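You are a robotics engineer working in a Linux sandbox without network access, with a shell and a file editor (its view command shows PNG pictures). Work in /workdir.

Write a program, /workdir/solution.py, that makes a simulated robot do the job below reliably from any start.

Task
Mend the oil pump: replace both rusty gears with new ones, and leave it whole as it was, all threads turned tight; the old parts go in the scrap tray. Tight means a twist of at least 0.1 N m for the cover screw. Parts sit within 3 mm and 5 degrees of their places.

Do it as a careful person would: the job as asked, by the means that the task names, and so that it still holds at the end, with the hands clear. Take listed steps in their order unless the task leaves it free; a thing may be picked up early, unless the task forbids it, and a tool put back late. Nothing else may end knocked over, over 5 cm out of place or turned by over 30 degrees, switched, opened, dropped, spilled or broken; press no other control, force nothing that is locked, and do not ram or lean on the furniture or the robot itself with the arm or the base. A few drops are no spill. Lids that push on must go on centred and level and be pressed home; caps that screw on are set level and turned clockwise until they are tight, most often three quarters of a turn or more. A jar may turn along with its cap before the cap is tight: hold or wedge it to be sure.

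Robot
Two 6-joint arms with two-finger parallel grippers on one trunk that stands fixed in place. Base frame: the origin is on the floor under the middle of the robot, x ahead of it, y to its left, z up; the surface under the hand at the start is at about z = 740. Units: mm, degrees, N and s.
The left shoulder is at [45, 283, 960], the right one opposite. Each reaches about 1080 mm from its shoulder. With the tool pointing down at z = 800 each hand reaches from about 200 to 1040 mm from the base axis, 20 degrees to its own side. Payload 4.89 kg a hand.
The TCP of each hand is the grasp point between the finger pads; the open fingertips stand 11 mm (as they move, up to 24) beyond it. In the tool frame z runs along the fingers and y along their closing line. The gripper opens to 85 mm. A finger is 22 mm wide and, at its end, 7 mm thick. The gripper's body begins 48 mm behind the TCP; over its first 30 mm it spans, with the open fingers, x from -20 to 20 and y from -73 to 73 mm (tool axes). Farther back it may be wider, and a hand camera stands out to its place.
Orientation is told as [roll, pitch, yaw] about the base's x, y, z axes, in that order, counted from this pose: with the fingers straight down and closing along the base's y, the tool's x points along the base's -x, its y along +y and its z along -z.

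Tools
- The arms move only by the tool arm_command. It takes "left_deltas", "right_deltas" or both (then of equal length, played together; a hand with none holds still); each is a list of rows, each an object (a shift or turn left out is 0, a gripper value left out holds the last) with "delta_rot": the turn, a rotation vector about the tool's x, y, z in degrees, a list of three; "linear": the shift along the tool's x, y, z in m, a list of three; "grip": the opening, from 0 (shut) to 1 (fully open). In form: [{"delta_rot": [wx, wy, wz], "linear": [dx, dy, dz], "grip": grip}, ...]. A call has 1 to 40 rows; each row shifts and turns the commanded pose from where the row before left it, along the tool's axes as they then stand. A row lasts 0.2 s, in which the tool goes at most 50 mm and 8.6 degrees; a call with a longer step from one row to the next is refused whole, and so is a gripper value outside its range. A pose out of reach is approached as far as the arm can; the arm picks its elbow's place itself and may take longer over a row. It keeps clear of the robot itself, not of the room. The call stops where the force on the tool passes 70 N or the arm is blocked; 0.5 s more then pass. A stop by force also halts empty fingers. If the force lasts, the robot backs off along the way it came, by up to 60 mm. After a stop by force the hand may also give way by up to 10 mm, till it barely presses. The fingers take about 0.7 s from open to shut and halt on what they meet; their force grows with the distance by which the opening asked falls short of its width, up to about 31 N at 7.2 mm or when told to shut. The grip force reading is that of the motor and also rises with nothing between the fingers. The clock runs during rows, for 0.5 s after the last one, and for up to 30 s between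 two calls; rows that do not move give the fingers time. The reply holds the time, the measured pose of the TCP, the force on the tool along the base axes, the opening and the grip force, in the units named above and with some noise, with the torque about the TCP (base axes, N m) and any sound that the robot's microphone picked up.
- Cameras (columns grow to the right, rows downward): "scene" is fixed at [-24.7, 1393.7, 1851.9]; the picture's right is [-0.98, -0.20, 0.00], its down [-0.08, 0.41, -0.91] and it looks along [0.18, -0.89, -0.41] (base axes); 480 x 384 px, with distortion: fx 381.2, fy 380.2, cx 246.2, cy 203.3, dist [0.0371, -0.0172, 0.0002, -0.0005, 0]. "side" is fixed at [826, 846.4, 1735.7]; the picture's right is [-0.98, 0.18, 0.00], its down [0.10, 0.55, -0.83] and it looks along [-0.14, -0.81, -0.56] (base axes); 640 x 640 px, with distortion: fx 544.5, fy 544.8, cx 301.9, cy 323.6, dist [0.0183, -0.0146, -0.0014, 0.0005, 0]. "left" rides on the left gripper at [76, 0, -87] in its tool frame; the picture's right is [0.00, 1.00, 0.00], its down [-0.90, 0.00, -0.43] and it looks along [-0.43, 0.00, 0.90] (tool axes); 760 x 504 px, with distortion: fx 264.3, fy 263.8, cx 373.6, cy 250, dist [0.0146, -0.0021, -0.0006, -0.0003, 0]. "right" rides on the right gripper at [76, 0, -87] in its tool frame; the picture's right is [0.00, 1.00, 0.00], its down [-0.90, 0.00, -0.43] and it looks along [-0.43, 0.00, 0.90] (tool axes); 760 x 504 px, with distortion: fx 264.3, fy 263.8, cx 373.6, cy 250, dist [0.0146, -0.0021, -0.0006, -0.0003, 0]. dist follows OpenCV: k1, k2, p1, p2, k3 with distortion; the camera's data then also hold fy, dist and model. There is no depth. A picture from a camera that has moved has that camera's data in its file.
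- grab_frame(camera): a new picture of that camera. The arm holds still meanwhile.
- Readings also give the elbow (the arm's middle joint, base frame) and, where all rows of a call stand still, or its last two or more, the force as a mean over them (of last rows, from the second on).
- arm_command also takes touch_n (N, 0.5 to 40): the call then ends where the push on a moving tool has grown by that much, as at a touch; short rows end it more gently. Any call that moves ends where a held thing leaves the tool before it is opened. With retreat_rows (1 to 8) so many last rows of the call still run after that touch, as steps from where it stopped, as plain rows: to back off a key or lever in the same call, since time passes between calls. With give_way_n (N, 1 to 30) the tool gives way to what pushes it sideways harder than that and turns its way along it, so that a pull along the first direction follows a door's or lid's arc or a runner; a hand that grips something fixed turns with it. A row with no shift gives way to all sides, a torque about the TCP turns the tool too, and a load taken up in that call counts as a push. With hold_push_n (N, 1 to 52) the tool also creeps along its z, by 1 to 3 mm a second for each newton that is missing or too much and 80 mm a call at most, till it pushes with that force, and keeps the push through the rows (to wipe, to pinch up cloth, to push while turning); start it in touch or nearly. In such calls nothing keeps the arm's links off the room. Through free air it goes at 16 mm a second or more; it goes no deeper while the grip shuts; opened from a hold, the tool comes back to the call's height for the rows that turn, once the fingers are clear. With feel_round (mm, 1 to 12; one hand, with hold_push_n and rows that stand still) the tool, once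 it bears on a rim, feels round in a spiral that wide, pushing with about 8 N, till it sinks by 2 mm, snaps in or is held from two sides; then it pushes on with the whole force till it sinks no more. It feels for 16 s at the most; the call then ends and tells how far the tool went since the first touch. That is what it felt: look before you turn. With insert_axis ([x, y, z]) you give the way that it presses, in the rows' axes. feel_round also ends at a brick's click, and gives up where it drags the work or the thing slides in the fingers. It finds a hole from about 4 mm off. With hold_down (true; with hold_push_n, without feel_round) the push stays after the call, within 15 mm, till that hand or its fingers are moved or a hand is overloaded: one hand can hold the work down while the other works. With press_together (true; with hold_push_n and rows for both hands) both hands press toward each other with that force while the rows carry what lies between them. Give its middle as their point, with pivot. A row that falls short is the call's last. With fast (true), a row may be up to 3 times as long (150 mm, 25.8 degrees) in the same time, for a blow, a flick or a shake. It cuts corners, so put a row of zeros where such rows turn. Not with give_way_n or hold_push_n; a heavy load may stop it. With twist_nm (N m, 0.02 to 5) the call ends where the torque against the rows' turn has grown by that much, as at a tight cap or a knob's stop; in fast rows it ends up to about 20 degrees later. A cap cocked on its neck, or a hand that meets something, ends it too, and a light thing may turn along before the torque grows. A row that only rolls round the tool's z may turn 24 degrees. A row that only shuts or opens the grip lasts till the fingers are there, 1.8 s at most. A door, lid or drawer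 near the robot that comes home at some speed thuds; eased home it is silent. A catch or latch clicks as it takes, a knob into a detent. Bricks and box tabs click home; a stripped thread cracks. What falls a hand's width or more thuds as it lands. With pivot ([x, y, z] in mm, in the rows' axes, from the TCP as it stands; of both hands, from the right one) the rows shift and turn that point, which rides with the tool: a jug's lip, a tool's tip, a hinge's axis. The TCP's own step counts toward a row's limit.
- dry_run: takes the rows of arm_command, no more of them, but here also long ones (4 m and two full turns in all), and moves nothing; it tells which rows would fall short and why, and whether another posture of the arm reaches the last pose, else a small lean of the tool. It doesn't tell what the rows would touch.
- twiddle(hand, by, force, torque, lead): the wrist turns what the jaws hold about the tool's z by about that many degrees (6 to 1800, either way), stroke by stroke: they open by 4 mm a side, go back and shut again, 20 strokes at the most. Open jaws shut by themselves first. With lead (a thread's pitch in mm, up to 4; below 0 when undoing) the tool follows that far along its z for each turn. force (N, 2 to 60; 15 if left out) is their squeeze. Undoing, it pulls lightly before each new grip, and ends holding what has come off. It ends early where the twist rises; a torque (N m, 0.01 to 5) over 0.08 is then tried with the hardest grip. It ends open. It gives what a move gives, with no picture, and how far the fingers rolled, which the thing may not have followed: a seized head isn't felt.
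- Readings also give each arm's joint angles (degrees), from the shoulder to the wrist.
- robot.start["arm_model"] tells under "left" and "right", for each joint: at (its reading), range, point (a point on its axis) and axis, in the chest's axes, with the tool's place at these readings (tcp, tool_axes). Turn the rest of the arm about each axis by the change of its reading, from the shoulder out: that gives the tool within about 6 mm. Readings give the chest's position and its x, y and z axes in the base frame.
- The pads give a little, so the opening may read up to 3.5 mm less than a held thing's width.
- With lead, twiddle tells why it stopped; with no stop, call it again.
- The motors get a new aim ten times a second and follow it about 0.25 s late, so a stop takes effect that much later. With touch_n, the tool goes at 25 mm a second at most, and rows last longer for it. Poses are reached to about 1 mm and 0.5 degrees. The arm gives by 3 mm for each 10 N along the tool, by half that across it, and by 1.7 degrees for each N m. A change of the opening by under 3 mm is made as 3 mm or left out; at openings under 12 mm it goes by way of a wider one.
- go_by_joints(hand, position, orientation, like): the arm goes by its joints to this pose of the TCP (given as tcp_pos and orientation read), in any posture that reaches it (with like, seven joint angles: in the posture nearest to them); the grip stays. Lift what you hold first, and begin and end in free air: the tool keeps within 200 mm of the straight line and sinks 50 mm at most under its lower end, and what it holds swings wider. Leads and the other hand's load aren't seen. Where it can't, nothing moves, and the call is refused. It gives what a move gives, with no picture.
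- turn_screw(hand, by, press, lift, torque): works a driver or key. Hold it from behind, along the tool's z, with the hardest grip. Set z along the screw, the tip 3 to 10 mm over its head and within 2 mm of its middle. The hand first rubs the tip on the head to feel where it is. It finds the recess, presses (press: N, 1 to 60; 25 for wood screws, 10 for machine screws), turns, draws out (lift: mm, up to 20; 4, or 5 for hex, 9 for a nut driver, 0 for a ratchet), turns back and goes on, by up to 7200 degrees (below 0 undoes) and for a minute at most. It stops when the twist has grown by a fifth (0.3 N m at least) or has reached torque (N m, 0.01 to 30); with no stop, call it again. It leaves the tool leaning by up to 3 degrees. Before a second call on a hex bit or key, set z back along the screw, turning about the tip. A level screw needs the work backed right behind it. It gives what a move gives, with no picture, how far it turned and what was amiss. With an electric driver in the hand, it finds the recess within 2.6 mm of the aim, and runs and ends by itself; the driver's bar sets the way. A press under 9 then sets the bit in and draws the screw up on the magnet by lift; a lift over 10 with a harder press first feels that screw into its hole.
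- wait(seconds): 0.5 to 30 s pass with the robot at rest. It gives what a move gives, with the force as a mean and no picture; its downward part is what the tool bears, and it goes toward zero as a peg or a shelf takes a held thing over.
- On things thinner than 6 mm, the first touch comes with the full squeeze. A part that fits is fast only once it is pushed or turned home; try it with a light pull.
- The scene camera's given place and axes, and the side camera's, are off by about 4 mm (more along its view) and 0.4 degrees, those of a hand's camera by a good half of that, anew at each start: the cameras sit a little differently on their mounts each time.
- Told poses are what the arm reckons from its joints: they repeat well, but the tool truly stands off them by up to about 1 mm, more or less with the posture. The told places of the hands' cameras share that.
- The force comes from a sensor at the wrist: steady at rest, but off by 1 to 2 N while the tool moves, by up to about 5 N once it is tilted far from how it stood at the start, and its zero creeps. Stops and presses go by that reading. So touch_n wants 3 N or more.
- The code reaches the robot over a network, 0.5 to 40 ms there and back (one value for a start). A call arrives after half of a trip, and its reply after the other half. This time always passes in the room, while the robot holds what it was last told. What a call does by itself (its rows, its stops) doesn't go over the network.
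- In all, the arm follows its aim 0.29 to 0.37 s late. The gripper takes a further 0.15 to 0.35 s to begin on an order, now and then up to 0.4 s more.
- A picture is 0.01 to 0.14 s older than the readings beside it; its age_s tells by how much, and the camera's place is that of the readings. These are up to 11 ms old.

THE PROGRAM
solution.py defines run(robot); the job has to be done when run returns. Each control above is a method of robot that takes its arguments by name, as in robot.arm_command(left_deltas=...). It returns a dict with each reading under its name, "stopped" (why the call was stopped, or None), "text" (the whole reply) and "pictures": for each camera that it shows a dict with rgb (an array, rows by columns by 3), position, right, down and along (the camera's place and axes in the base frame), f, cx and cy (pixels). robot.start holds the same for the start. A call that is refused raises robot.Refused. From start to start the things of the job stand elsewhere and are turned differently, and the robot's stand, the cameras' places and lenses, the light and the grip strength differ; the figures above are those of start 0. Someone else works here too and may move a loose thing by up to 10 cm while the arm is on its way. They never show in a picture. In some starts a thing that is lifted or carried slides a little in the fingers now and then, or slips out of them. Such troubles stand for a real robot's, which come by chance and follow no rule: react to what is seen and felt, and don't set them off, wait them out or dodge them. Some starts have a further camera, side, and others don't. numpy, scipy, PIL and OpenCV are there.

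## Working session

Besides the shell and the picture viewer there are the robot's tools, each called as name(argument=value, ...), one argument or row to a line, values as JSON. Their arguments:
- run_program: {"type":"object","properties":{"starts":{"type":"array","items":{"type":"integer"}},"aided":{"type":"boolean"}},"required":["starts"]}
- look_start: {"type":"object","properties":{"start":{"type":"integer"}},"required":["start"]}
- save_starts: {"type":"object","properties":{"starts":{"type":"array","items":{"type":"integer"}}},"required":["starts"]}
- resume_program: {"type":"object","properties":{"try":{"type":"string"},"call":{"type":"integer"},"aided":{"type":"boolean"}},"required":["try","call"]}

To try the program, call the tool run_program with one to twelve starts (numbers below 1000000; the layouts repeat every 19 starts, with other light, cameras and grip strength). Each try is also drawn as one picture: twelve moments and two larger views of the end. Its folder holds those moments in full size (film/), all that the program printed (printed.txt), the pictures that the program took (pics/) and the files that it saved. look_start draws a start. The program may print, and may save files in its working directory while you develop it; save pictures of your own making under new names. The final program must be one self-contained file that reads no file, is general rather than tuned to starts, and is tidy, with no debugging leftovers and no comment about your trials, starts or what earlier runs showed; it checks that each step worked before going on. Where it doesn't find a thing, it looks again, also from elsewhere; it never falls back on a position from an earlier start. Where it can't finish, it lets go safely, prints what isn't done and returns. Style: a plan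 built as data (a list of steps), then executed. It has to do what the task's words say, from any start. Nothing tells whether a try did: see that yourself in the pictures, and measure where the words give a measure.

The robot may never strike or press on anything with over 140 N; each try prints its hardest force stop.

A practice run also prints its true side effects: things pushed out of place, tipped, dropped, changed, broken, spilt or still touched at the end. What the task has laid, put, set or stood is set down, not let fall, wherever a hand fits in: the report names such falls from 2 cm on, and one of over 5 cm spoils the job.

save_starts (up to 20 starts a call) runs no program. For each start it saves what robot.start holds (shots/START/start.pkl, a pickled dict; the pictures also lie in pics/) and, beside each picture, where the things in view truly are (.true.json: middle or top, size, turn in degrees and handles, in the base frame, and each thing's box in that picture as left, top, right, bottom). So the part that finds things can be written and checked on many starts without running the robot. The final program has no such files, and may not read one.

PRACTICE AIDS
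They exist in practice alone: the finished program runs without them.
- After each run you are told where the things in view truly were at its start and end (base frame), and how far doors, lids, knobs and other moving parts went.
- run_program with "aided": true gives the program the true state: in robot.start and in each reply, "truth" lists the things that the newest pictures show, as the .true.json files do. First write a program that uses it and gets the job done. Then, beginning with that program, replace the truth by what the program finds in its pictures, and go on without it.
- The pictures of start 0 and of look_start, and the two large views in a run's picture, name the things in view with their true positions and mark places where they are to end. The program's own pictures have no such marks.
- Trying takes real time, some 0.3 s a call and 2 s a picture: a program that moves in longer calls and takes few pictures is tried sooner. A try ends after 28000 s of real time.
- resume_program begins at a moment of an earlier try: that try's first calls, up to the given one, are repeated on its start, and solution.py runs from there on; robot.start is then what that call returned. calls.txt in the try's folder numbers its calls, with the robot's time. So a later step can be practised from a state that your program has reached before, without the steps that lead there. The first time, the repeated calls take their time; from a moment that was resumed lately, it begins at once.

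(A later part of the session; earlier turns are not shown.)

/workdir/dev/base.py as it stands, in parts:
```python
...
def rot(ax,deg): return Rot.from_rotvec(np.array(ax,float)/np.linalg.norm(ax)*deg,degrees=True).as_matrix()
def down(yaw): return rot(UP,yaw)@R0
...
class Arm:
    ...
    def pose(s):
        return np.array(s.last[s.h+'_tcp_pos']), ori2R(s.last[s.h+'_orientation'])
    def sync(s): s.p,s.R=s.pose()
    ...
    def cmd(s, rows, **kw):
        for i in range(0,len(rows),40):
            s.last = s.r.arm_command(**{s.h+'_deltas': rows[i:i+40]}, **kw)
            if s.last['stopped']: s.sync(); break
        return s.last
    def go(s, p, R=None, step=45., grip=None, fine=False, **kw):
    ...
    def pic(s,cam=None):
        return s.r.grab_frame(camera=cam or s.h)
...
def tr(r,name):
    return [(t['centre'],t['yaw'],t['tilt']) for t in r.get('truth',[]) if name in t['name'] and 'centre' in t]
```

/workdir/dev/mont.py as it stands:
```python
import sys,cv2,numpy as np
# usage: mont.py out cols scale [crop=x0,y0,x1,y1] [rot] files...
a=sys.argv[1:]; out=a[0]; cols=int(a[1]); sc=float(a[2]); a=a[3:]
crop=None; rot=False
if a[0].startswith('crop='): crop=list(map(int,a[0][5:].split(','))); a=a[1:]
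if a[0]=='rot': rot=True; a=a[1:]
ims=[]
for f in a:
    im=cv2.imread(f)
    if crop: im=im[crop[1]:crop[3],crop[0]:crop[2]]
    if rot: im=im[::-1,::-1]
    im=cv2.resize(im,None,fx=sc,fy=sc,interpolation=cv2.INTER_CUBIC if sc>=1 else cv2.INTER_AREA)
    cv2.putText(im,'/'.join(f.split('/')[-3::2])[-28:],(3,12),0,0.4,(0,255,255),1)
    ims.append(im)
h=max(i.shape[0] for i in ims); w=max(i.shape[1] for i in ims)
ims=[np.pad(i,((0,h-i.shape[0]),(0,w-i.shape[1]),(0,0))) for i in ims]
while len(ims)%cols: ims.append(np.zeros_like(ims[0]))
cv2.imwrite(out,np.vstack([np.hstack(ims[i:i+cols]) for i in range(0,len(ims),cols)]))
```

View /tmp/m.png

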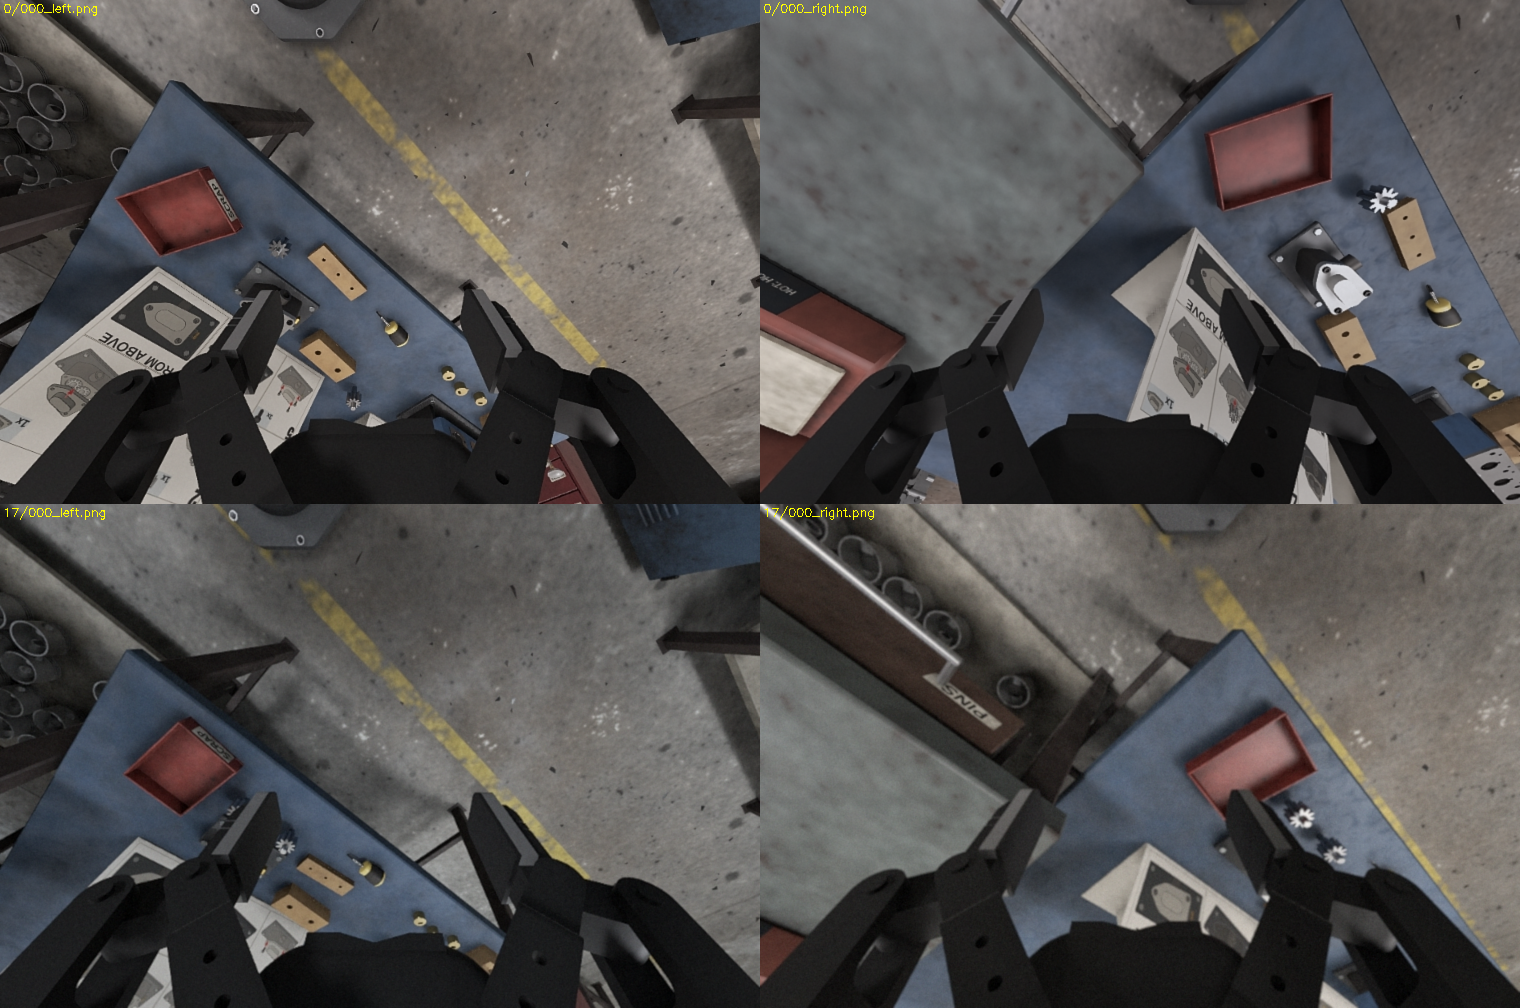

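```bash
cd /workdir && cat > dev/e10.py <<'EOF'
TIP=np.array([1.5,1.4,72.3])
def st(L,tag,A):
    p,R=L.pose(); l=L.last
    s=[t for t in tr(l,'cover screw') if np.hypot(t[0][0]-A[0],t[0][1]-A[1])<5]
    print(tag,'t',l['t'],'tip',p+R@TIP-A,l['left_orientation'],'F',l['left_ft_force'],'Tz',l['left_ft_torque'][2],'w',l['left_width'],[(q[0][2],q[1],q[2]) for q in s],(l['stopped'] or '')[:50])
def roll(L,deg,dz=0,n=None):
    n=n or int(np.ceil(abs(deg)/23.95)); rows=[]
    for i in range(n):
        R1=L.R@rot([0,0,1],deg/n); p1=L.p+L.R@TIP-R1@TIP+L.R[:,2]*dz/n
        rows.append(dict(delta_rot=[0,0,deg/n],linear=(L.R.T@(p1-L.p)/1000).tolist())); L.p,L.R=p1,R1
    return rows
def fsync(L,F0):
    p,R=L.pose(); f=R.T@(np.array(L.last['left_ft_force'])-F0)
    L.p=p-R@(f*[.15,.15,.3]); L.R=R
def run(robot):
    L=Arm(robot,'left'); t0=time.time()
    for n,A in enumerate([np.array([807.5,76.9,810.]),np.array([840.0,44.4,810]),np.array([767.35,4.3,810])]):
        R=down(-135); Re=down(135)
        if n:
            L.sync(); L.go(L.p+[0,0,25]); L.cmd(roll(L,270)); L.sync(); L.go(A+[0,0,25]-R@TIP,R)
        L.go(A+[0,0,4]-R@TIP,R,fine=True)
        if n==0:
            for k in range(3): L.cmd([{}]); st(L,'still',A)
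            for k in range(3): L.cmd([dict(linear=[0,0,-.005]),dict(linear=[0,0,.005])]); st(L,'updown',A)
            L.sync()
        F0=np.array(L.last['left_ft_force'])
        z=-2.3
        for k in range(15 if n==0 else 13):
            rows=[]
            if k:
                fsync(L,F0)
                rows+=L.rows(A+[0,0,z+5.5]-L.R@TIP,L.R)
                rows+=roll(L,276)
                rows+=L.rows(A+[0,0,z+1]-(down(-135)@rot([0,0,1],6))@TIP,down(-135)@rot([0,0,1],6))
            rows+=L.rows(A+[0,0,z-2.0]-L.R@TIP,L.R,step=5)
            rows+=roll(L,-276 if k else -270,-0.75)+[{}]
            L.cmd(rows); st(L,'s%d'%k,A)
            p,R=L.pose(); z=(p+R@TIP-A)[2]
    L.sync(); L.go(L.p+[0,0,30]); L.pic()
    print(time.time()-t0)
EOF
cat dev/base.py dev/e10.py > solution.py
```

```text
(no output)
```

resume_program(
  try="006_start0",
  call=35,
  aided=true,
)

```text
start 0: the program ran to its end; ended at 295 s after 60 calls; force stops 0; side effects: none; picture: runs/011_start0/film.png
truly, at the start (base frame, mm): new gear middle [673.0, 69.0, 768.0], turned 162.0 degrees; new gear middle [1073.0, 183.0, 768.0], turned 25.0 degrees; pump cover middle [796.0, 33.0, 810.0], turned -135.0 degrees; cover screw middle [808.0, 77.0, 800.0], turned -135.0 degrees; cover screw middle [841.0, 45.0, 800.0], turned -135.0 degrees; cover screw middle [768.0, 4.0, 800.0], turned -135.0 degrees; scrap tray top [618.0, -88.0, 744.0], turned -163.0 degrees; scrap tray middle [618.0, -88.0, 755.0], turned -163.0 degrees; screw block middle [739.0, 163.0, 747.0], turned -142.0 degrees; leaflet middle [943.0, -101.0, 873.0], turned -137.0 degrees
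truly, at the end (base frame, mm): new gear middle [673.0, 69.0, 768.0], turned 162.0 degrees; new gear middle [1073.0, 183.0, 768.0], turned 25.0 degrees; pump cover middle [796.0, 33.0, 810.0], turned -135.0 degrees; cover screw middle [808.0, 77.0, 806.0], turned 66.0 degrees; cover screw middle [841.0, 45.0, 800.0], turned -135.0 degrees; cover screw middle [768.0, 4.0, 800.0], turned -135.0 degrees; scrap tray top [618.0, -88.0, 744.0], turned -163.0 degrees; leaflet middle [943.0, -101.0, 873.0], turned -137.0 degrees; screw block middle [737.0, 164.0, 747.0], turned -141.0 degrees; stubby screwdriver middle [806.0, 159.0, 757.0], turned -106.0 degrees; scrap tray middle [618.0, -88.0, 755.0], turned -163.0 degrees; gear block middle [951.0, 130.0, 755.0], turned -144.0 degrees
 [0.3, 0.2, 134.9] F [-0.2, 1.0, 0.7] Tz -0.01 w 0.0 [(800.0, -135.0, 0)] 
s9 t 189.7 tip [-0.04 -0.45 -9.5 ] [0.0, 0.0, 134.7] F [-1.3, 0.0, -0.1] Tz 0.0 w 0.0 [(800.0, -135.0, 0)] 
s10 t 196.0 tip [ -0.33   0.43 -10.4 ] [-0.1, -0.1, 135.0] F [-1.2, 0.6, 0.5] Tz 0.0 w 0.0 [(800.0, -135.0, 0)] 
s11 t 202.3 tip [  0.46   0.11 -11.31] [-0.3, -0.1, 135.2] F [-0.1, -0.1, 0.7] Tz 0.01 w 0.0 [(800.0, -135.0, 0)] 
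s12 t 208.5 tip [ -0.27  -0.49 -11.48] [0.1, 0.5, 135.1] F [-0.6, -0.1, -0.1] Tz 0.01 w 0.0 [(800.0, -135.0, 0)] 
l go [839.3  46.5 895.8] | t 209.4 [839.2, 46.4, 895.9] [0.1, 0.5, 135.0] F [-1.1, 0.6, 0.0] T [-0.09, -0.17, -0.03] w 0.0 16.0 
l go [765.3   4.2 907.3] | t 213.8 [764.9, 4.0, 906.6] [0.1, 0.3, -134.9] F [-0.4, -0.3, -0.9] T [0.06, -0.07, -0.01] w 0.0 16.0 
l go [765.3   4.2 886.3] | t 214.7 [765.0, 4.0, 886.3] [0.1, 0.3, -134.9] F [-0.4, 0.0, 0.0] T [-0.01, -0.07, 0.03] w 0.0 16.0 
s0 t 218.3 tip [-0.41 -0.26 -3.4 ] [-0.2, 0.1, 135.1] F [-0.3, -0.1, -0.1] Tz 0.0 w 0.0 [(800.0, -135.0, 0)] 
s1 t 224.6 tip [ 0.42 -0.06 -3.9 ] [0.0, -0.1, 134.8] F [-0.3, -0.2, -0.5] Tz 0.01 w 0.0 [(800.0, -135.0, 0)] 
s2 t 230.9 tip [-0.36  0.16 -5.1 ] [0.1, 0.0, 135.1] F [-0.7, -0.8, -0.5] Tz 0.0 w 0.0 [(800.0, -135.0, 0)] 
s3 t 237.2 tip [-0.32  0.11 -6.11] [-0.4, 0.0, 135.1] F [-1.2, -0.4, -0.1] Tz 0.0 w 0.0 [(800.0, -135.0, 0)] 
s4 t 243.4 tip [-0.28 -0.44 -7.  ] [0.1, 0.0, 134.7] F [-1.2, -0.5, -0.1] Tz 0.0 w 0.0 [(800.0, -135.0, 0)] 
s5 t 249.7 tip [-0.05  0.36 -7.3 ] [0.1, 0.0, 135.4] F [-0.7, 0.2, 0.2] Tz 0.01 w 0.0 [(800.0, -135.0, 0)] 
s6 t 256.0 tip [-0.77 -0.63 -8.29] [0.2, 0.0, 134.6] F [-0.3, 0.0, -0.3] Tz 0.02 w 0.0 [(800.0, -135.0, 0)] 
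s7 t 262.3 tip [ 0.2   0.05 -9.5 ] [-0.1, 0.1, 135.1] F [-0.4, -0.2, 0.2] Tz 0.01 w 0.0 [(800.0, -135.0, 0)] 
s8 t 268.6 tip [  0.01   0.22 -10.21] [-0.2, -0.1, 135.0] F [-0.3, -0.3, 0.2] Tz 0.0 w 0.0 [(800.0, -135.0, 0)] 
s9 t 274.8 tip [  0.02  -0.11 -10.59] [0.2, 0.2, 135.1] F [0.0, 0.6, 0.5] Tz 0.02 w 0.0 [(800.0, -135.0, 0)] 
s10 t 281.1 tip [ -0.26  -0.45 -11.6 ] [0.1, -0.1, 134.8] F [-0.2, 0.2, 0.0] Tz 0.01 w 0.0 [(800.0, -135.0, 0)] 
s11 t 287.4 tip [ -0.15   0.34 -12.5 ] [0.0, -0.1, 135.4] F [-0.5, -0.2, -0.6] Tz 0.01 w 0.0 [(800.0, -135.0, 0)] 
s12 t 293.7 tip [ -0.41  -0.47 -13.  ] [-0.2, 0.0, 134.6] F [0.3, -0.3, -0.2] Tz 0.01 w 0.0 [(800.0, -135.0, 0)] 
l go [766.7   5.7 899.3] | t 294.5 [766.5, 6.1, 899.0] [-0.2, 0.0, 134.5] F [-0.3, 0.6, -0.7] T [-0.11, -0.06, 0.01] w 0.0 16.9 
279.3278570175171
```

```bash
cd /workdir && head -34 runs/011_start0/printed.txt; cat runs/011_start0/calls.txt | sed -n 30,50p | cut -c1-200
```

```text
l go [805.4  76.8 886.3] | t 34.8 [806.1, 76.9, 887.0] [0.2, 0.3, -135.0] F [-0.7, 0.9, 1.1] T [-0.15, -0.08, 0.0] w 35.3 30.8 
still t 35.7 tip [1.01 0.35 4.61] [0.1, 0.3, -135.0] F [-0.3, 1.2, 0.9] Tz 0.01 w 35.3 [(800.0, -135.0, 0)] 
still t 36.6 tip [1.01 0.35 4.71] [0.1, 0.3, -135.0] F [-0.5, 1.0, 1.1] Tz 0.01 w 35.3 [(800.0, -135.0, 0)] 
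still t 37.5 tip [1.01 0.35 4.61] [0.1, 0.3, -135.0] F [-0.3, 1.5, 1.1] Tz 0.0 w 35.3 [(800.0, -135.0, 0)] 
updown t 38.5 tip [1.01 0.35 4.61] [0.1, 0.3, -135.0] F [-0.5, 1.0, 0.1] Tz 0.01 w 35.3 [(800.0, -135.0, 0)] 
updown t 39.6 tip [1.01 0.35 4.31] [0.1, 0.3, -135.0] F [-1.0, 0.4, 0.5] Tz 0.01 w 35.3 [(800.0, -135.0, 0)] 
updown t 40.7 tip [1.01 0.35 4.31] [0.1, 0.3, -135.0] F [-0.9, 1.0, 1.2] Tz 0.0 w 35.3 [(800.0, -135.0, 0)] 
s0 t 44.4 tip [-0.07 -0.   -2.31] [-0.5, 0.0, 135.3] F [-0.8, 1.8, 2.5] Tz -0.02 w 35.3 [(800.0, 49.0, 0)] 
s1 t 50.6 tip [-0.25  0.14 -1.3 ] [-0.1, 0.0, 134.7] F [-0.6, 1.1, 3.4] Tz -0.01 w 35.3 [(801.0, -39.0, 0)] 
s2 t 56.9 tip [ 0.28 -0.15 -1.  ] [0.1, -0.1, 134.6] F [-0.4, 1.3, 5.5] Tz -0.02 w 34.9 [(802.0, -127.0, 0)] 
s3 t 63.2 tip [ 0.05 -0.14 -0.1 ] [-0.1, 0.2, 135.4] F [-0.9, 1.1, 4.4] Tz 0.0 w 34.9 [(803.0, 146.0, 0)] 
s4 t 69.5 tip [-0.43 -0.32  0.61] [0.2, 0.1, 134.8] F [-0.1, 0.8, 6.8] Tz -0.01 w 34.9 [(803.0, 55.0, 0)] 
s5 t 75.8 tip [-0.44 -0.35  1.6 ] [0.0, 0.0, 134.8] F [-1.2, 0.6, 5.3] Tz 0.0 w 34.9 [(804.0, -35.0, 0)] 
s6 t 82.0 tip [-0.23 -0.16  2.  ] [-0.1, 0.0, 135.2] F [-0.4, -0.8, 6.5] Tz 0.02 w 34.9 [(805.0, -125.0, 0)] 
s7 t 88.3 tip [-0.35 -0.46  2.9 ] [0.3, -0.4, 135.2] F [-3.1, -0.1, 7.3] Tz -0.02 w 34.9 [(806.0, 146.0, 0)] 
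s8 t 94.6 tip [-0.   -0.05  3.2 ] [-0.3, 0.3, 134.7] F [-0.2, 0.0, 6.3] Tz 0.0 w 34.9 [(806.0, 56.0, 0)] 
s9 t 100.9 tip [-0.   -0.27  3.2 ] [0.0, -0.2, 135.2] F [-1.7, 0.1, 2.8] Tz 0.0 w 34.9 [(806.0, -37.0, 0)] 
s10 t 107.2 tip [-0.51 -0.5   3.11] [0.3, 0.2, 135.1] F [0.6, 0.2, 4.0] Tz 0.0 w 34.9 [(806.0, -127.0, 0)] 
s11 t 113.4 tip [-1.03  0.51  0.29] [0.0, -0.4, 133.5] F [-3.3, 0.9, -0.2] Tz -0.85 w 33.8 [(806.0, -147.0, 0)] 
s12 t 119.6 tip [5.72 8.7  3.68] [-0.6, -0.6, 78.7] F [3.2, 4.0, -0.4] Tz -0.02 w 0.0 [(806.0, -147.0, 0)] stopped in row 25 (left hand): the held thing left
s13 t 122.8 tip [-1.2  -2.11  8.3 ] [-0.7, 0.5, 169.2] F [-0.3, 0.3, 0.5] Tz 0.0 w 0.0 [(806.0, 66.0, 0)] 
s14 t 123.9 tip [-0.3 -0.7 13.3] [-0.7, 0.5, 169.3] F [-0.8, 0.3, -0.1] Tz -0.01 w 0.0 [(806.0, 66.0, 0)] 
l go [805.2  77.1 920.6] | t 124.8 [805.7, 76.8, 921.7] [-0.7, 0.6, 169.3] F [-0.2, -0.1, -0.6] T [-0.01, -0.05, -0.01] w 0.0 15.9 
l go [837.9  44.3 907.3] | t 127.8 [837.3, 44.7, 907.1] [-0.4, 0.2, -135.2] F [-0.8, 0.5, -0.7] T [-0.09, -0.13, 0.02] w 0.0 16.2 
l go [837.9  44.3 886.3] | t 129.5 [838.3, 43.7, 886.1] [0.1, -0.1, -134.8] F [-0.3, 0.0, -0.2] T [-0.01, -0.06, 0.0] w 0.0 16.4 
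s0 t 133.2 tip [ 0.74 -0.14 -3.3 ] [-0.1, 0.2, 135.1] F [-0.6, -0.5, 0.5] Tz 0.01 w 0.0 [(800.0, -135.0, 0)] 
s1 t 139.5 tip [-0.79 -0.63 -3.69] [0.3, -0.1, 134.8] F [-1.2, 0.3, 0.3] Tz 0.01 w 0.0 [(800.0, -135.0, 0)] 
s2 t 145.8 tip [ 0.06  0.04 -4.7 ] [-0.1, 0.0, 135.1] F [0.1, 0.1, 0.0] Tz 0.0 w 0.0 [(800.0, -135.0, 0)] 
s3 t 152.0 tip [-0.72 -0.43 -5.09] [0.1, 0.1, 135.3] F [-0.6, -0.1, 0.2] Tz 0.0 w 0.0 [(800.0, -135.0, 0)] 
s4 t 158.3 tip [ 0.06  0.54 -5.9 ] [-0.1, 0.0, 135.0] F [-0.6, 0.2, -1.0] Tz 0.0 w 0.0 [(800.0, -135.0, 0)] 
s5 t 164.6 tip [-0.53 -0.46 -7.4 ] [0.0, -0.1, 134.7] F [-0.6, 0.5, -0.5] Tz 0.0 w 0.0 [(800.0, -135.0, 0)] 
s6 t 170.9 tip [-0.52  0.34 -8.  ] [0.0, -0.1, 134.9] F [-0.4, 0.2, 0.3] Tz 0.0 w 0.0 [(800.0, -135.0, 0)] 
s7 t 177.1 tip [ 0.69  0.15 -8.3 ] [0.0, 0.0, 135.4] F [-1.4, 0.0, -0.2] Tz 0.02 w 0.0 [(800.0, -135.0, 0)] 
s8 t 183.4 tip [-1.12 -0.2  -9.19] [0.3, 0.2, 134.9] F [-0.2, 1.0, 0.7] Tz -0.01 w 0.0 [(800.0, -135.0, 0)] 
30 27.2 s arm_command
31 27.2 s grab_frame
32 27.2 s grab_frame
33 28.9 s arm_command
34 30.0 s arm_command
35 30.9 s arm_command
36 33.7 s arm_command
37 34.8 s arm_command
38 35.7 s arm_command
39 36.6 s arm_command
40 37.5 s arm_command
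41 38.5 s arm_command
42 39.6 s arm_command
43 40.7 s arm_command
44 44.4 s arm_command
45 50.6 s arm_command
46 56.9 s arm_command
47 63.2 s arm_command
48 69.5 s arm_command
49 75.8 s arm_command
50 82.0 s arm_command
```

View /workdir/runs/011_start0/film.png

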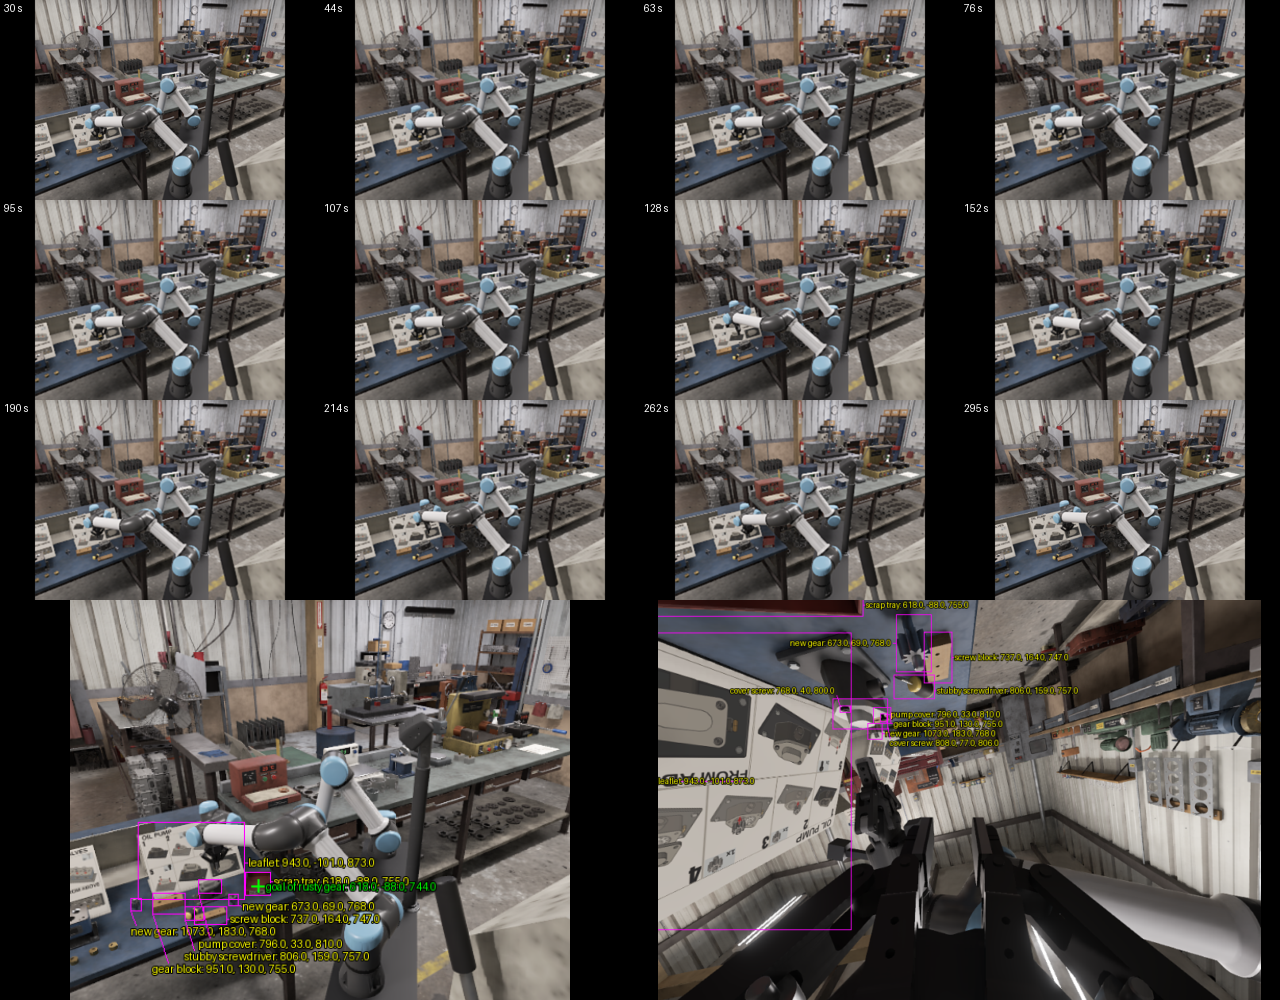

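```bash
cd /workdir && cat > dev/e11.py <<'EOF'
TIP=np.array([1.5,1.4,72.3])
def st(L,tag,A):
    p,R=L.pose(); l=L.last
    s=[t for t in tr(l,'cover screw') if np.hypot(t[0][0]-A[0],t[0][1]-A[1])<5]
    print(tag,'t',l['t'],'tip',p+R@TIP-A,l['left_orientation'],'F',l['left_ft_force'],'Tz',l['left_ft_torque'][2],'w',l['left_width'],[(q[0][2],q[1],q[2]) for q in s],tr(l,'driver'),(l['stopped'] or '')[:50])
def roll(L,deg,dz=0,n=None):
    n=n or int(np.ceil(abs(deg)/23.95)); rows=[]
    for i in range(n):
        R1=L.R@rot([0,0,1],deg/n); p1=L.p+L.R@TIP-R1@TIP+L.R[:,2]*dz/n
        rows.append(dict(delta_rot=[0,0,deg/n],linear=(L.R.T@(p1-L.p)/1000).tolist())); L.p,L.R=p1,R1
    return rows
def fsync(L,F0):
    p,R=L.pose(); f=R.T@(np.array(L.last['left_ft_force'])-F0)
    L.p=p-R@(f*[.15,.15,.3]); L.R=R
def run(robot):
    L=Arm(robot,'left'); t0=time.time()
    A=np.array([807.5,76.9,810.]); F0=np.array([-0.9,1.0,1.2])
    L.pic()
    for k in range(11,14):
        p,R=L.pose(); z=(p+R@TIP-A)[2]
        fsync(L,F0)
        rows=L.rows(A+[0,0,z+5.5]-L.R@TIP,L.R)
        rows+=roll(L,276)
        rows+=L.rows(A+[0,0,z+1]-(down(-135)@rot([0,0,1],6))@TIP,down(-135)@rot([0,0,1],6))
        rows+=L.rows(A+[0,0,z-2.0]-L.R@TIP,L.R,step=5)
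        rows+=roll(L,-276 if k else -270,-0.75)+[{}]
        for a,b in [(0,13),(13,15),(15,17),(17,20),(20,24),(24,40)]:
            L.cmd(rows[a:b]); st(L,'s%d %d'%(k,b),A)
            if abs(L.last['left_ft_torque'][2])>0.2:
                L.pic(); L.pic('right'); L.pic('side'); return
EOF
cat dev/base.py dev/e11.py > solution.py
```

```text
(no output)
```

resume_program(
  try="011_start0",
  call=54,
  aided=true,
)

```text
start 0: the program ran to its end; ended at 124 s after 14 calls; force stops 0; side effects: pump driver is still touched; picture: runs/012_start0/film.png
truly, at the start (base frame, mm): new gear middle [673.0, 69.0, 768.0], turned 162.0 degrees; new gear middle [1073.0, 183.0, 768.0], turned 25.0 degrees; pump cover middle [796.0, 33.0, 810.0], turned -135.0 degrees; cover screw middle [808.0, 77.0, 800.0], turned -135.0 degrees; cover screw middle [841.0, 45.0, 800.0], turned -135.0 degrees; cover screw middle [768.0, 4.0, 800.0], turned -135.0 degrees; scrap tray top [618.0, -88.0, 744.0], turned -163.0 degrees; scrap tray middle [618.0, -88.0, 755.0], turned -163.0 degrees; screw block middle [739.0, 163.0, 747.0], turned -142.0 degrees; leaflet middle [943.0, -101.0, 873.0], turned -137.0 degrees
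truly, at the end (base frame, mm): new gear middle [673.0, 69.0, 768.0], turned 162.0 degrees; new gear middle [1073.0, 183.0, 768.0], turned 25.0 degrees; pump cover middle [796.0, 33.0, 810.0], turned -135.0 degrees; cover screw middle [808.0, 77.0, 806.0], turned 129.0 degrees; cover screw middle [841.0, 45.0, 800.0], turned -135.0 degrees; cover screw middle [768.0, 4.0, 800.0], turned -135.0 degrees; scrap tray top [618.0, -88.0, 744.0], turned -163.0 degrees; stubby screwdriver middle [805.0, 80.0, 861.0], turned 122.0 degrees; screw block middle [739.0, 163.0, 747.0], turned -142.0 degrees; gear block middle [950.0, 130.0, 755.0], turned -144.0 degrees; leaflet middle [943.0, -101.0, 873.0], turned -137.0 degrees; scrap tray middle [618.0, -88.0, 755.0], turned -163.0 degrees; precombustion cup middle [1011.0, 404.0, 749.0], turned -75.0 degrees
s11 13 t 110.5 tip [0.03 0.71 6.5 ] [0.1, -0.2, -140.8] F [-1.5, 0.6, 0.1] Tz -0.02 w 34.9 [(806.0, -141.0, 0)] [([810.0, 81.0, 865.0], 36.0, 83)] 
s11 15 t 111.5 tip [ 0.19 -0.32  3.09] [-0.2, -0.1, -140.8] F [-1.8, 0.0, 6.8] Tz 0.0 w 34.9 [(806.0, -133.0, 0)] [([810.0, 80.0, 861.0], 39.0, 83)] 
s11 17 t 112.6 tip [ 1.11 -0.07  2.81] [0.3, 0.0, -95.2] F [0.3, 0.1, 5.4] Tz 0.01 w 34.9 [(806.0, -87.0, 0)] [([808.0, 81.0, 861.0], 80.0, 83)] 
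s11 20 t 113.9 tip [0.55 0.6  3.21] [0.3, -0.1, -26.2] F [-1.8, 0.6, 4.8] Tz 0.0 w 34.9 [(806.0, -18.0, 0)] [([805.0, 78.0, 861.0], 150.0, 83)] 
s11 24 t 115.4 tip [-0.12 -0.09  3.11] [0.2, 0.0, 65.9] F [-2.7, -0.1, 4.4] Tz 0.0 w 34.9 [(806.0, 74.0, 0)] [([808.0, 74.0, 861.0], -116.0, 83)] 
s11 40 t 116.9 tip [-0.04 -0.23  3.11] [0.1, 0.1, 134.8] F [-2.6, -1.4, 3.9] Tz 0.01 w 34.9 [(806.0, 143.0, 0)] [([811.0, 76.0, 861.0], -47.0, 83)] 
s12 13 t 120.1 tip [-0.53 -0.24  6.4 ] [-0.1, 0.0, -140.9] F [-0.5, 0.5, 0.2] Tz 0.0 w 34.9 [(806.0, 127.0, 0)] [([809.0, 80.0, 865.0], 38.0, 83)] 
s12 15 t 121.2 tip [ 0.6  -0.68  3.51] [0.2, 0.2, -141.0] F [-0.1, 0.0, 6.2] Tz -0.02 w 34.9 [(806.0, 129.0, 0)] [([810.0, 80.0, 862.0], 36.0, 83)] 
s12 17 t 122.3 tip [0.81 0.06 4.01] [0.3, 0.1, -95.0] F [0.5, 0.0, 6.4] Tz 0.0 w 34.9 [(806.0, 129.0, 0)] [([808.0, 81.0, 862.0], 80.0, 83)] 
s12 20 t 123.9 tip [0.52 0.94 2.21] [0.4, 0.1, -27.1] F [-1.0, 0.5, 4.2] Tz -0.81 w 36.0 [(806.0, 129.0, 0)] [([805.0, 80.0, 861.0], 122.0, 83)]
```

```bash
cd /workdir && sed -n '1,14p' dev/e11.py > dev/h.py && cat dev/h.py > dev/e12.py && cat >> dev/e12.py <<'EOF'
def run(robot):
    L=Arm(robot,'left'); t0=time.time()
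    A=np.array([807.5,76.9,810.]); F0=np.array([-0.9,1.0,1.2])
    L.pic(); fsync(L,F0); L.cmd(L.rows(L.p+[0,0,-1],L.R)); st(L,'press',A)
    for a in [10,-20,20,-30,30,-40,60,-60,-30,200,-150,-30,-30,-30,45,-45,-20]:
        L.cmd(roll(L,a,a/360)+[{}],twist_nm=0.1); st(L,'turn %d'%a,A)
        if L.last['stopped']: fsync(L,F0); print(L.last['stopped'])
EOF
cat dev/base.py dev/e12.py > solution.py
```

```text
(no output)
```

resume_program(
  try="011_start0",
  call=54,
  aided=true,
)

```text
start 0: the program ran to its end; ended at 130 s after 19 calls; force stops 0; side effects: pump driver is still touched; picture: runs/013_start0/film.png
truly, at the start (base frame, mm): new gear middle [673.0, 69.0, 768.0], turned 162.0 degrees; new gear middle [1073.0, 183.0, 768.0], turned 25.0 degrees; pump cover middle [796.0, 33.0, 810.0], turned -135.0 degrees; cover screw middle [808.0, 77.0, 800.0], turned -135.0 degrees; cover screw middle [841.0, 45.0, 800.0], turned -135.0 degrees; cover screw middle [768.0, 4.0, 800.0], turned -135.0 degrees; scrap tray top [618.0, -88.0, 744.0], turned -163.0 degrees; scrap tray middle [618.0, -88.0, 755.0], turned -163.0 degrees; screw block middle [739.0, 163.0, 747.0], turned -142.0 degrees; leaflet middle [943.0, -101.0, 873.0], turned -137.0 degrees
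truly, at the end (base frame, mm): new gear middle [673.0, 69.0, 768.0], turned 162.0 degrees; new gear middle [1073.0, 183.0, 768.0], turned 25.0 degrees; pump cover middle [796.0, 33.0, 810.0], turned -135.0 degrees; cover screw middle [809.0, 77.0, 806.0], turned -158.0 degrees; cover screw middle [841.0, 45.0, 800.0], turned -135.0 degrees; cover screw middle [768.0, 4.0, 800.0], turned -135.0 degrees; scrap tray top [618.0, -88.0, 744.0], turned -163.0 degrees; stubby screwdriver middle [813.0, 74.0, 861.0], turned -98.0 degrees; screw block middle [739.0, 163.0, 747.0], turned -142.0 degrees; gear block middle [950.0, 130.0, 755.0], turned -144.0 degrees; scrap tray middle [618.0, -88.0, 755.0], turned -163.0 degrees; leaflet middle [943.0, -101.0, 873.0], turned -137.0 degrees; precombustion cup middle [1011.0, 404.0, 749.0], turned -75.0 degrees
0.02 w 34.9 [(806.0, -137.0, 0)] [([811.0, 75.0, 861.0], -56.0, 83)] 
turn -30 t 112.4 tip [-1.01  0.1   2.81] [0.4, 0.1, 139.2] F [-0.1, 1.0, 0.1] Tz 0.02 w 34.6 [(806.0, -134.0, 0)] [([811.0, 75.0, 861.0], -61.0, 83)] stopped in row 3 (left hand): the torque grew by t
stopped in row 3 (left hand): the torque grew by the amount asked; the commanded pose is now the measured one
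turn 30 t 113.7 tip [-0.27  0.14  2.72] [0.3, 0.3, 109.0] F [1.1, 1.1, -0.2] Tz 0.02 w 34.6 [(806.0, -161.0, 0)] [([810.0, 73.0, 861.0], -92.0, 84)] 
turn -40 t 114.9 tip [-0.48 -0.54  2.62] [0.4, 0.2, 148.9] F [-0.3, 0.0, -0.4] Tz 0.0 w 34.6 [(806.0, -128.0, 0)] [([812.0, 75.0, 861.0], -55.0, 84)] 
turn 60 t 116.4 tip [-0.23 -0.3   2.7 ] [0.0, 0.1, 88.8] F [0.3, 2.1, -0.8] Tz 0.02 w 34.6 [(806.0, 179.0, 0)] [([808.0, 73.0, 861.0], -111.0, 84)] 
turn -60 t 117.9 tip [-0.21 -0.79  2.62] [0.3, 0.3, 149.0] F [-0.6, 1.0, -0.6] Tz 0.0 w 34.6 [(806.0, -125.0, 0)] [([812.0, 75.0, 861.0], -54.0, 84)] 
turn -30 t 118.8 tip [-0.46 -0.16  2.82] [0.7, 0.0, 160.2] F [0.1, -0.3, 0.0] Tz -0.01 w 34.6 [(806.0, -115.0, 0)] [([812.0, 76.0, 861.0], -47.0, 84)] 
turn 200 t 121.4 tip [0.19 0.22 2.38] [-0.3, -0.4, -39.7] F [1.4, 1.2, 0.0] Tz 0.01 w 34.6 [(806.0, 51.0, 0)] [([804.0, 81.0, 861.0], 121.0, 85)] 
turn -150 t 123.7 tip [-0.38 -0.44  2.43] [0.3, 0.6, 110.4] F [-0.5, 0.4, 0.3] Tz 0.0 w 34.6 [(806.0, -168.0, 0)] [([810.0, 73.0, 861.0], -90.0, 84)] 
turn -30 t 125.0 tip [-0.13 -0.26  2.83] [0.6, 0.3, 140.3] F [-1.2, -0.2, 0.2] Tz 0.0 w 34.6 [(806.0, -138.0, 0)] [([812.0, 75.0, 861.0], -64.0, 84)] 
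turn -30 t 126.1 tip [0.21 0.13 2.93] [1.0, -0.1, 160.6] F [0.0, -1.3, -0.4] Tz -0.02 w 34.6 [(806.0, -115.0, 0)] [([813.0, 77.0, 861.0], -50.0, 84)] 
turn -30 t 127.0 tip [0.14 0.15 2.95] [1.2, 0.0, 160.5] F [0.7, -3.3, -0.3] Tz -0.01 w 34.6 [(806.0, -114.0, 0)] [([813.0, 77.0, 861.0], -50.0, 84)] 
turn 45 t 128.2 tip [-0.17  0.08  2.97] [1.0, 0.9, 115.4] F [-2.2, -2.1, -0.2] Tz 0.0 w 34.6 [(806.0, -158.0, 0)] [([811.0, 74.0, 861.0], -89.0, 83)] 
turn -45 t 129.2 tip [-0.77  0.69  2.46] [1.3, 0.3, 130.9] F [-1.8, 1.5, -0.6] Tz -0.11 w 35.6 [(806.0, -167.0, 0)] [([811.0, 73.0, 861.0], -114.0, 84)] stopped in row 3 (left hand): the torque grew by t
stopped in row 3 (left hand): the torque grew by the amount asked; the commanded pose is now the measured one
turn -20 t 130.3 tip [-0.46  0.53  2.55] [1.2, 0.3, 147.8] F [-1.3, 0.0, -0.6] Tz 0.0 w 35.6 [(806.0, -158.0, 0)] [([813.0, 74.0, 861.0], -98.0, 84)]
```

```bash
cd /workdir && cat runs/013_start0/printed.txt | cut -c1-220
```

```text
press t 108.1 tip [-0.41 -0.4   3.11] [0.3, 0.2, 135.1] F [-0.3, 0.2, 5.6] Tz 0.0 w 34.9 [(806.0, -127.0, 0)] [([811.0, 76.0, 861.0], -49.0, 83)] 
turn 10 t 109.2 tip [-0.67 -0.49  3.11] [0.2, 0.3, 125.1] F [-1.0, 0.2, 5.3] Tz 0.0 w 34.9 [(806.0, -137.0, 0)] [([811.0, 75.0, 861.0], -58.0, 83)] 
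turn -20 t 110.2 tip [-0.12 -0.33  3.11] [0.2, 0.3, 144.7] F [-2.0, 0.6, 5.7] Tz 0.01 w 34.9 [(806.0, -118.0, 0)] [([811.0, 76.0, 861.0], -38.0, 83)] 
turn 20 t 111.3 tip [-0.59 -0.52  3.11] [0.1, 0.4, 125.3] F [-1.1, -0.5, 5.6] Tz 0.02 w 34.9 [(806.0, -137.0, 0)] [([811.0, 75.0, 861.0], -56.0, 83)] 
turn -30 t 112.4 tip [-1.01  0.1   2.81] [0.4, 0.1, 139.2] F [-0.1, 1.0, 0.1] Tz 0.02 w 34.6 [(806.0, -134.0, 0)] [([811.0, 75.0, 861.0], -61.0, 83)] stopped in row 3 (left hand): the torque grew by t
stopped in row 3 (left hand): the torque grew by the amount asked; the commanded pose is now the measured one
turn 30 t 113.7 tip [-0.27  0.14  2.72] [0.3, 0.3, 109.0] F [1.1, 1.1, -0.2] Tz 0.02 w 34.6 [(806.0, -161.0, 0)] [([810.0, 73.0, 861.0], -92.0, 84)] 
turn -40 t 114.9 tip [-0.48 -0.54  2.62] [0.4, 0.2, 148.9] F [-0.3, 0.0, -0.4] Tz 0.0 w 34.6 [(806.0, -128.0, 0)] [([812.0, 75.0, 861.0], -55.0, 84)] 
turn 60 t 116.4 tip [-0.23 -0.3   2.7 ] [0.0, 0.1, 88.8] F [0.3, 2.1, -0.8] Tz 0.02 w 34.6 [(806.0, 179.0, 0)] [([808.0, 73.0, 861.0], -111.0, 84)] 
turn -60 t 117.9 tip [-0.21 -0.79  2.62] [0.3, 0.3, 149.0] F [-0.6, 1.0, -0.6] Tz 0.0 w 34.6 [(806.0, -125.0, 0)] [([812.0, 75.0, 861.0], -54.0, 84)] 
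turn -30 t 118.8 tip [-0.46 -0.16  2.82] [0.7, 0.0, 160.2] F [0.1, -0.3, 0.0] Tz -0.01 w 34.6 [(806.0, -115.0, 0)] [([812.0, 76.0, 861.0], -47.0, 84)] 
turn 200 t 121.4 tip [0.19 0.22 2.38] [-0.3, -0.4, -39.7] F [1.4, 1.2, 0.0] Tz 0.01 w 34.6 [(806.0, 51.0, 0)] [([804.0, 81.0, 861.0], 121.0, 85)] 
turn -150 t 123.7 tip [-0.38 -0.44  2.43] [0.3, 0.6, 110.4] F [-0.5, 0.4, 0.3] Tz 0.0 w 34.6 [(806.0, -168.0, 0)] [([810.0, 73.0, 861.0], -90.0, 84)] 
turn -30 t 125.0 tip [-0.13 -0.26  2.83] [0.6, 0.3, 140.3] F [-1.2, -0.2, 0.2] Tz 0.0 w 34.6 [(806.0, -138.0, 0)] [([812.0, 75.0, 861.0], -64.0, 84)] 
turn -30 t 126.1 tip [0.21 0.13 2.93] [1.0, -0.1, 160.6] F [0.0, -1.3, -0.4] Tz -0.02 w 34.6 [(806.0, -115.0, 0)] [([813.0, 77.0, 861.0], -50.0, 84)] 
turn -30 t 127.0 tip [0.14 0.15 2.95] [1.2, 0.0, 160.5] F [0.7, -3.3, -0.3] Tz -0.01 w 34.6 [(806.0, -114.0, 0)] [([813.0, 77.0, 861.0], -50.0, 84)] 
turn 45 t 128.2 tip [-0.17  0.08  2.97] [1.0, 0.9, 115.4] F [-2.2, -2.1, -0.2] Tz 0.0 w 34.6 [(806.0, -158.0, 0)] [([811.0, 74.0, 861.0], -89.0, 83)] 
turn -45 t 129.2 tip [-0.77  0.69  2.46] [1.3, 0.3, 130.9] F [-1.8, 1.5, -0.6] Tz -0.11 w 35.6 [(806.0, -167.0, 0)] [([811.0, 73.0, 861.0], -114.0, 84)] stopped in row 3 (left hand): the torque grew by t
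stopped in row 3 (left hand): the torque grew by the amount asked; the commanded pose is now the measured one
turn -20 t 130.3 tip [-0.46  0.53  2.55] [1.2, 0.3, 147.8] F [-1.3, 0.0, -0.6] Tz 0.0 w 35.6 [(806.0, -158.0, 0)] [([813.0, 74.0, 861.0], -98.0, 84)] 
```

```bash
cd /workdir && ls runs/006_start0/pics/*left.png runs/012_start0/pics/*.png; python3 dev/mont.py /tmp/m.png 3 1.6 crop=220,120,530,420 runs/012_start0/pics/055_left.png runs/010_start0/pics/076_left.png $(ls runs/006_start0/pics/*left.png | tail -1)
```

```text
runs/006_start0/pics/000_left.png
runs/006_start0/pics/002_left.png
runs/006_start0/pics/006_left.png
runs/006_start0/pics/011_left.png
runs/006_start0/pics/021_left.png
runs/006_start0/pics/027_left.png
runs/006_start0/pics/029_left.png
runs/006_start0/pics/033_left.png
runs/006_start0/pics/041_left.png
runs/012_start0/pics/075_left.png
runs/012_start0/pics/088_left.png
runs/012_start0/pics/089_right.png
runs/012_start0/pics/090_side.png[ WARN:0@0.008] global loadsave.cpp:275 findDecoder imread_('runs/012_start0/pics/055_left.png'): can't open/read file: check file path/integrity
Traceback (most recent call last):
  File "/workdir/dev/mont.py", line 10, in <module>
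    if crop: im=im[crop[1]:crop[3],crop[0]:crop[2]]
                ~~^^^^^^^^^^^^^^^^^^^^^^^^^^^^^^^^^
TypeError: 'NoneType' object is not subscriptable
```

View /tmp/m.png

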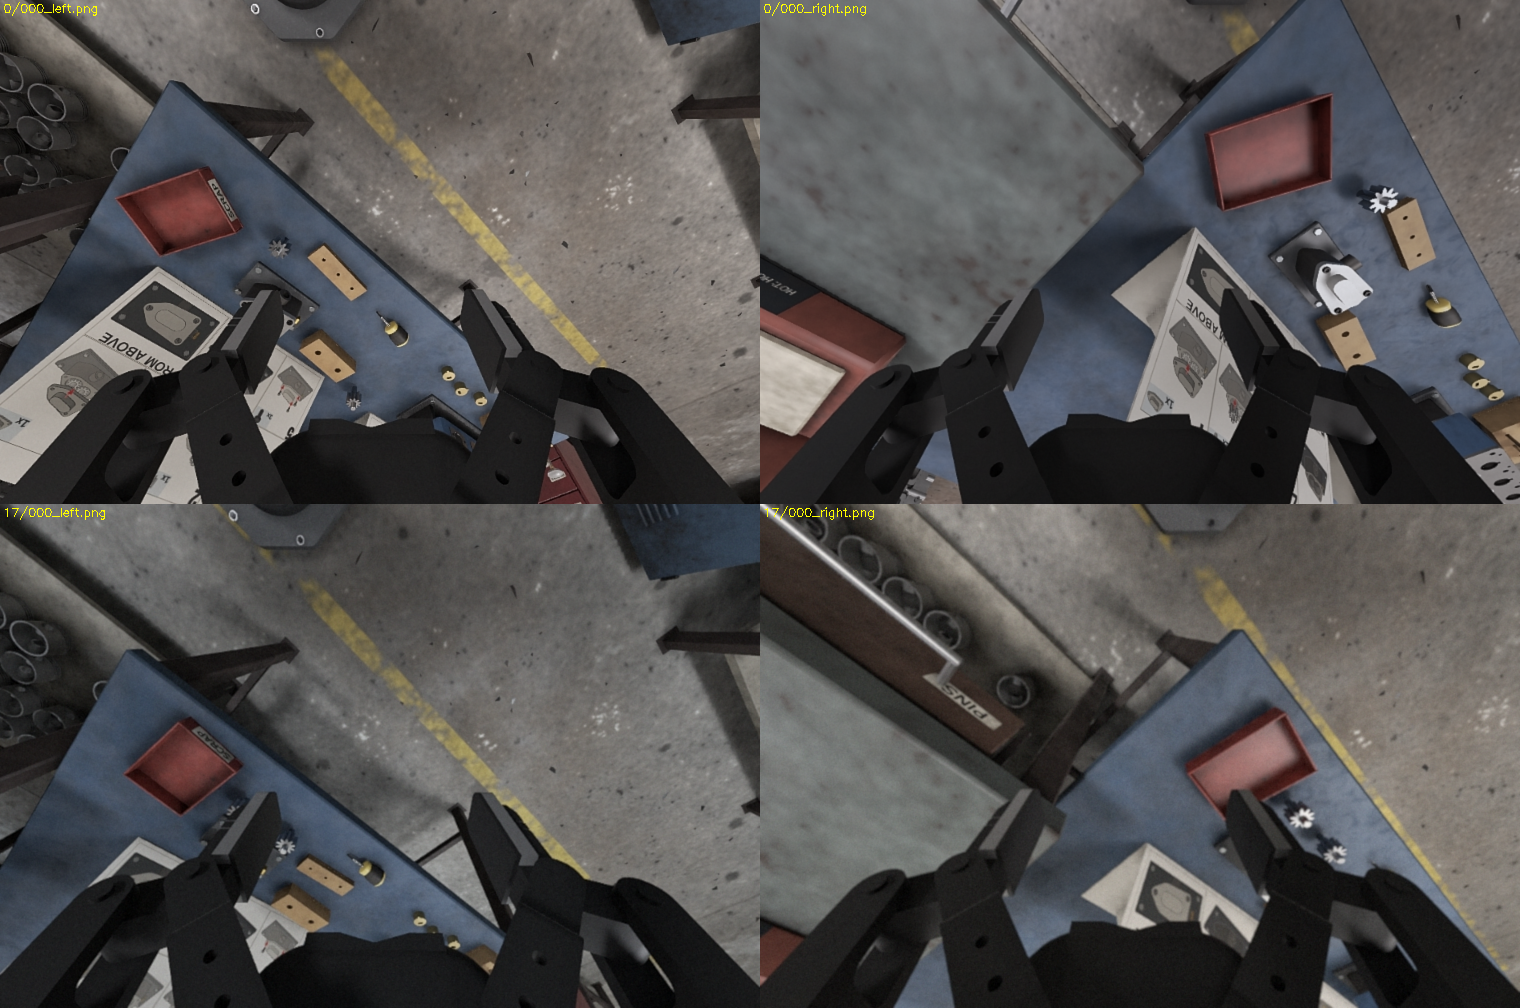

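```bash
cd /workdir && python3 dev/mont.py /tmp/m.png 4 1.3 crop=220,120,530,420 runs/006_start0/pics/033_left.png runs/012_start0/pics/075_left.png runs/010_start0/pics/076_left.png runs/006_start0/pics/027_left.png
```

```text
(no output)
```

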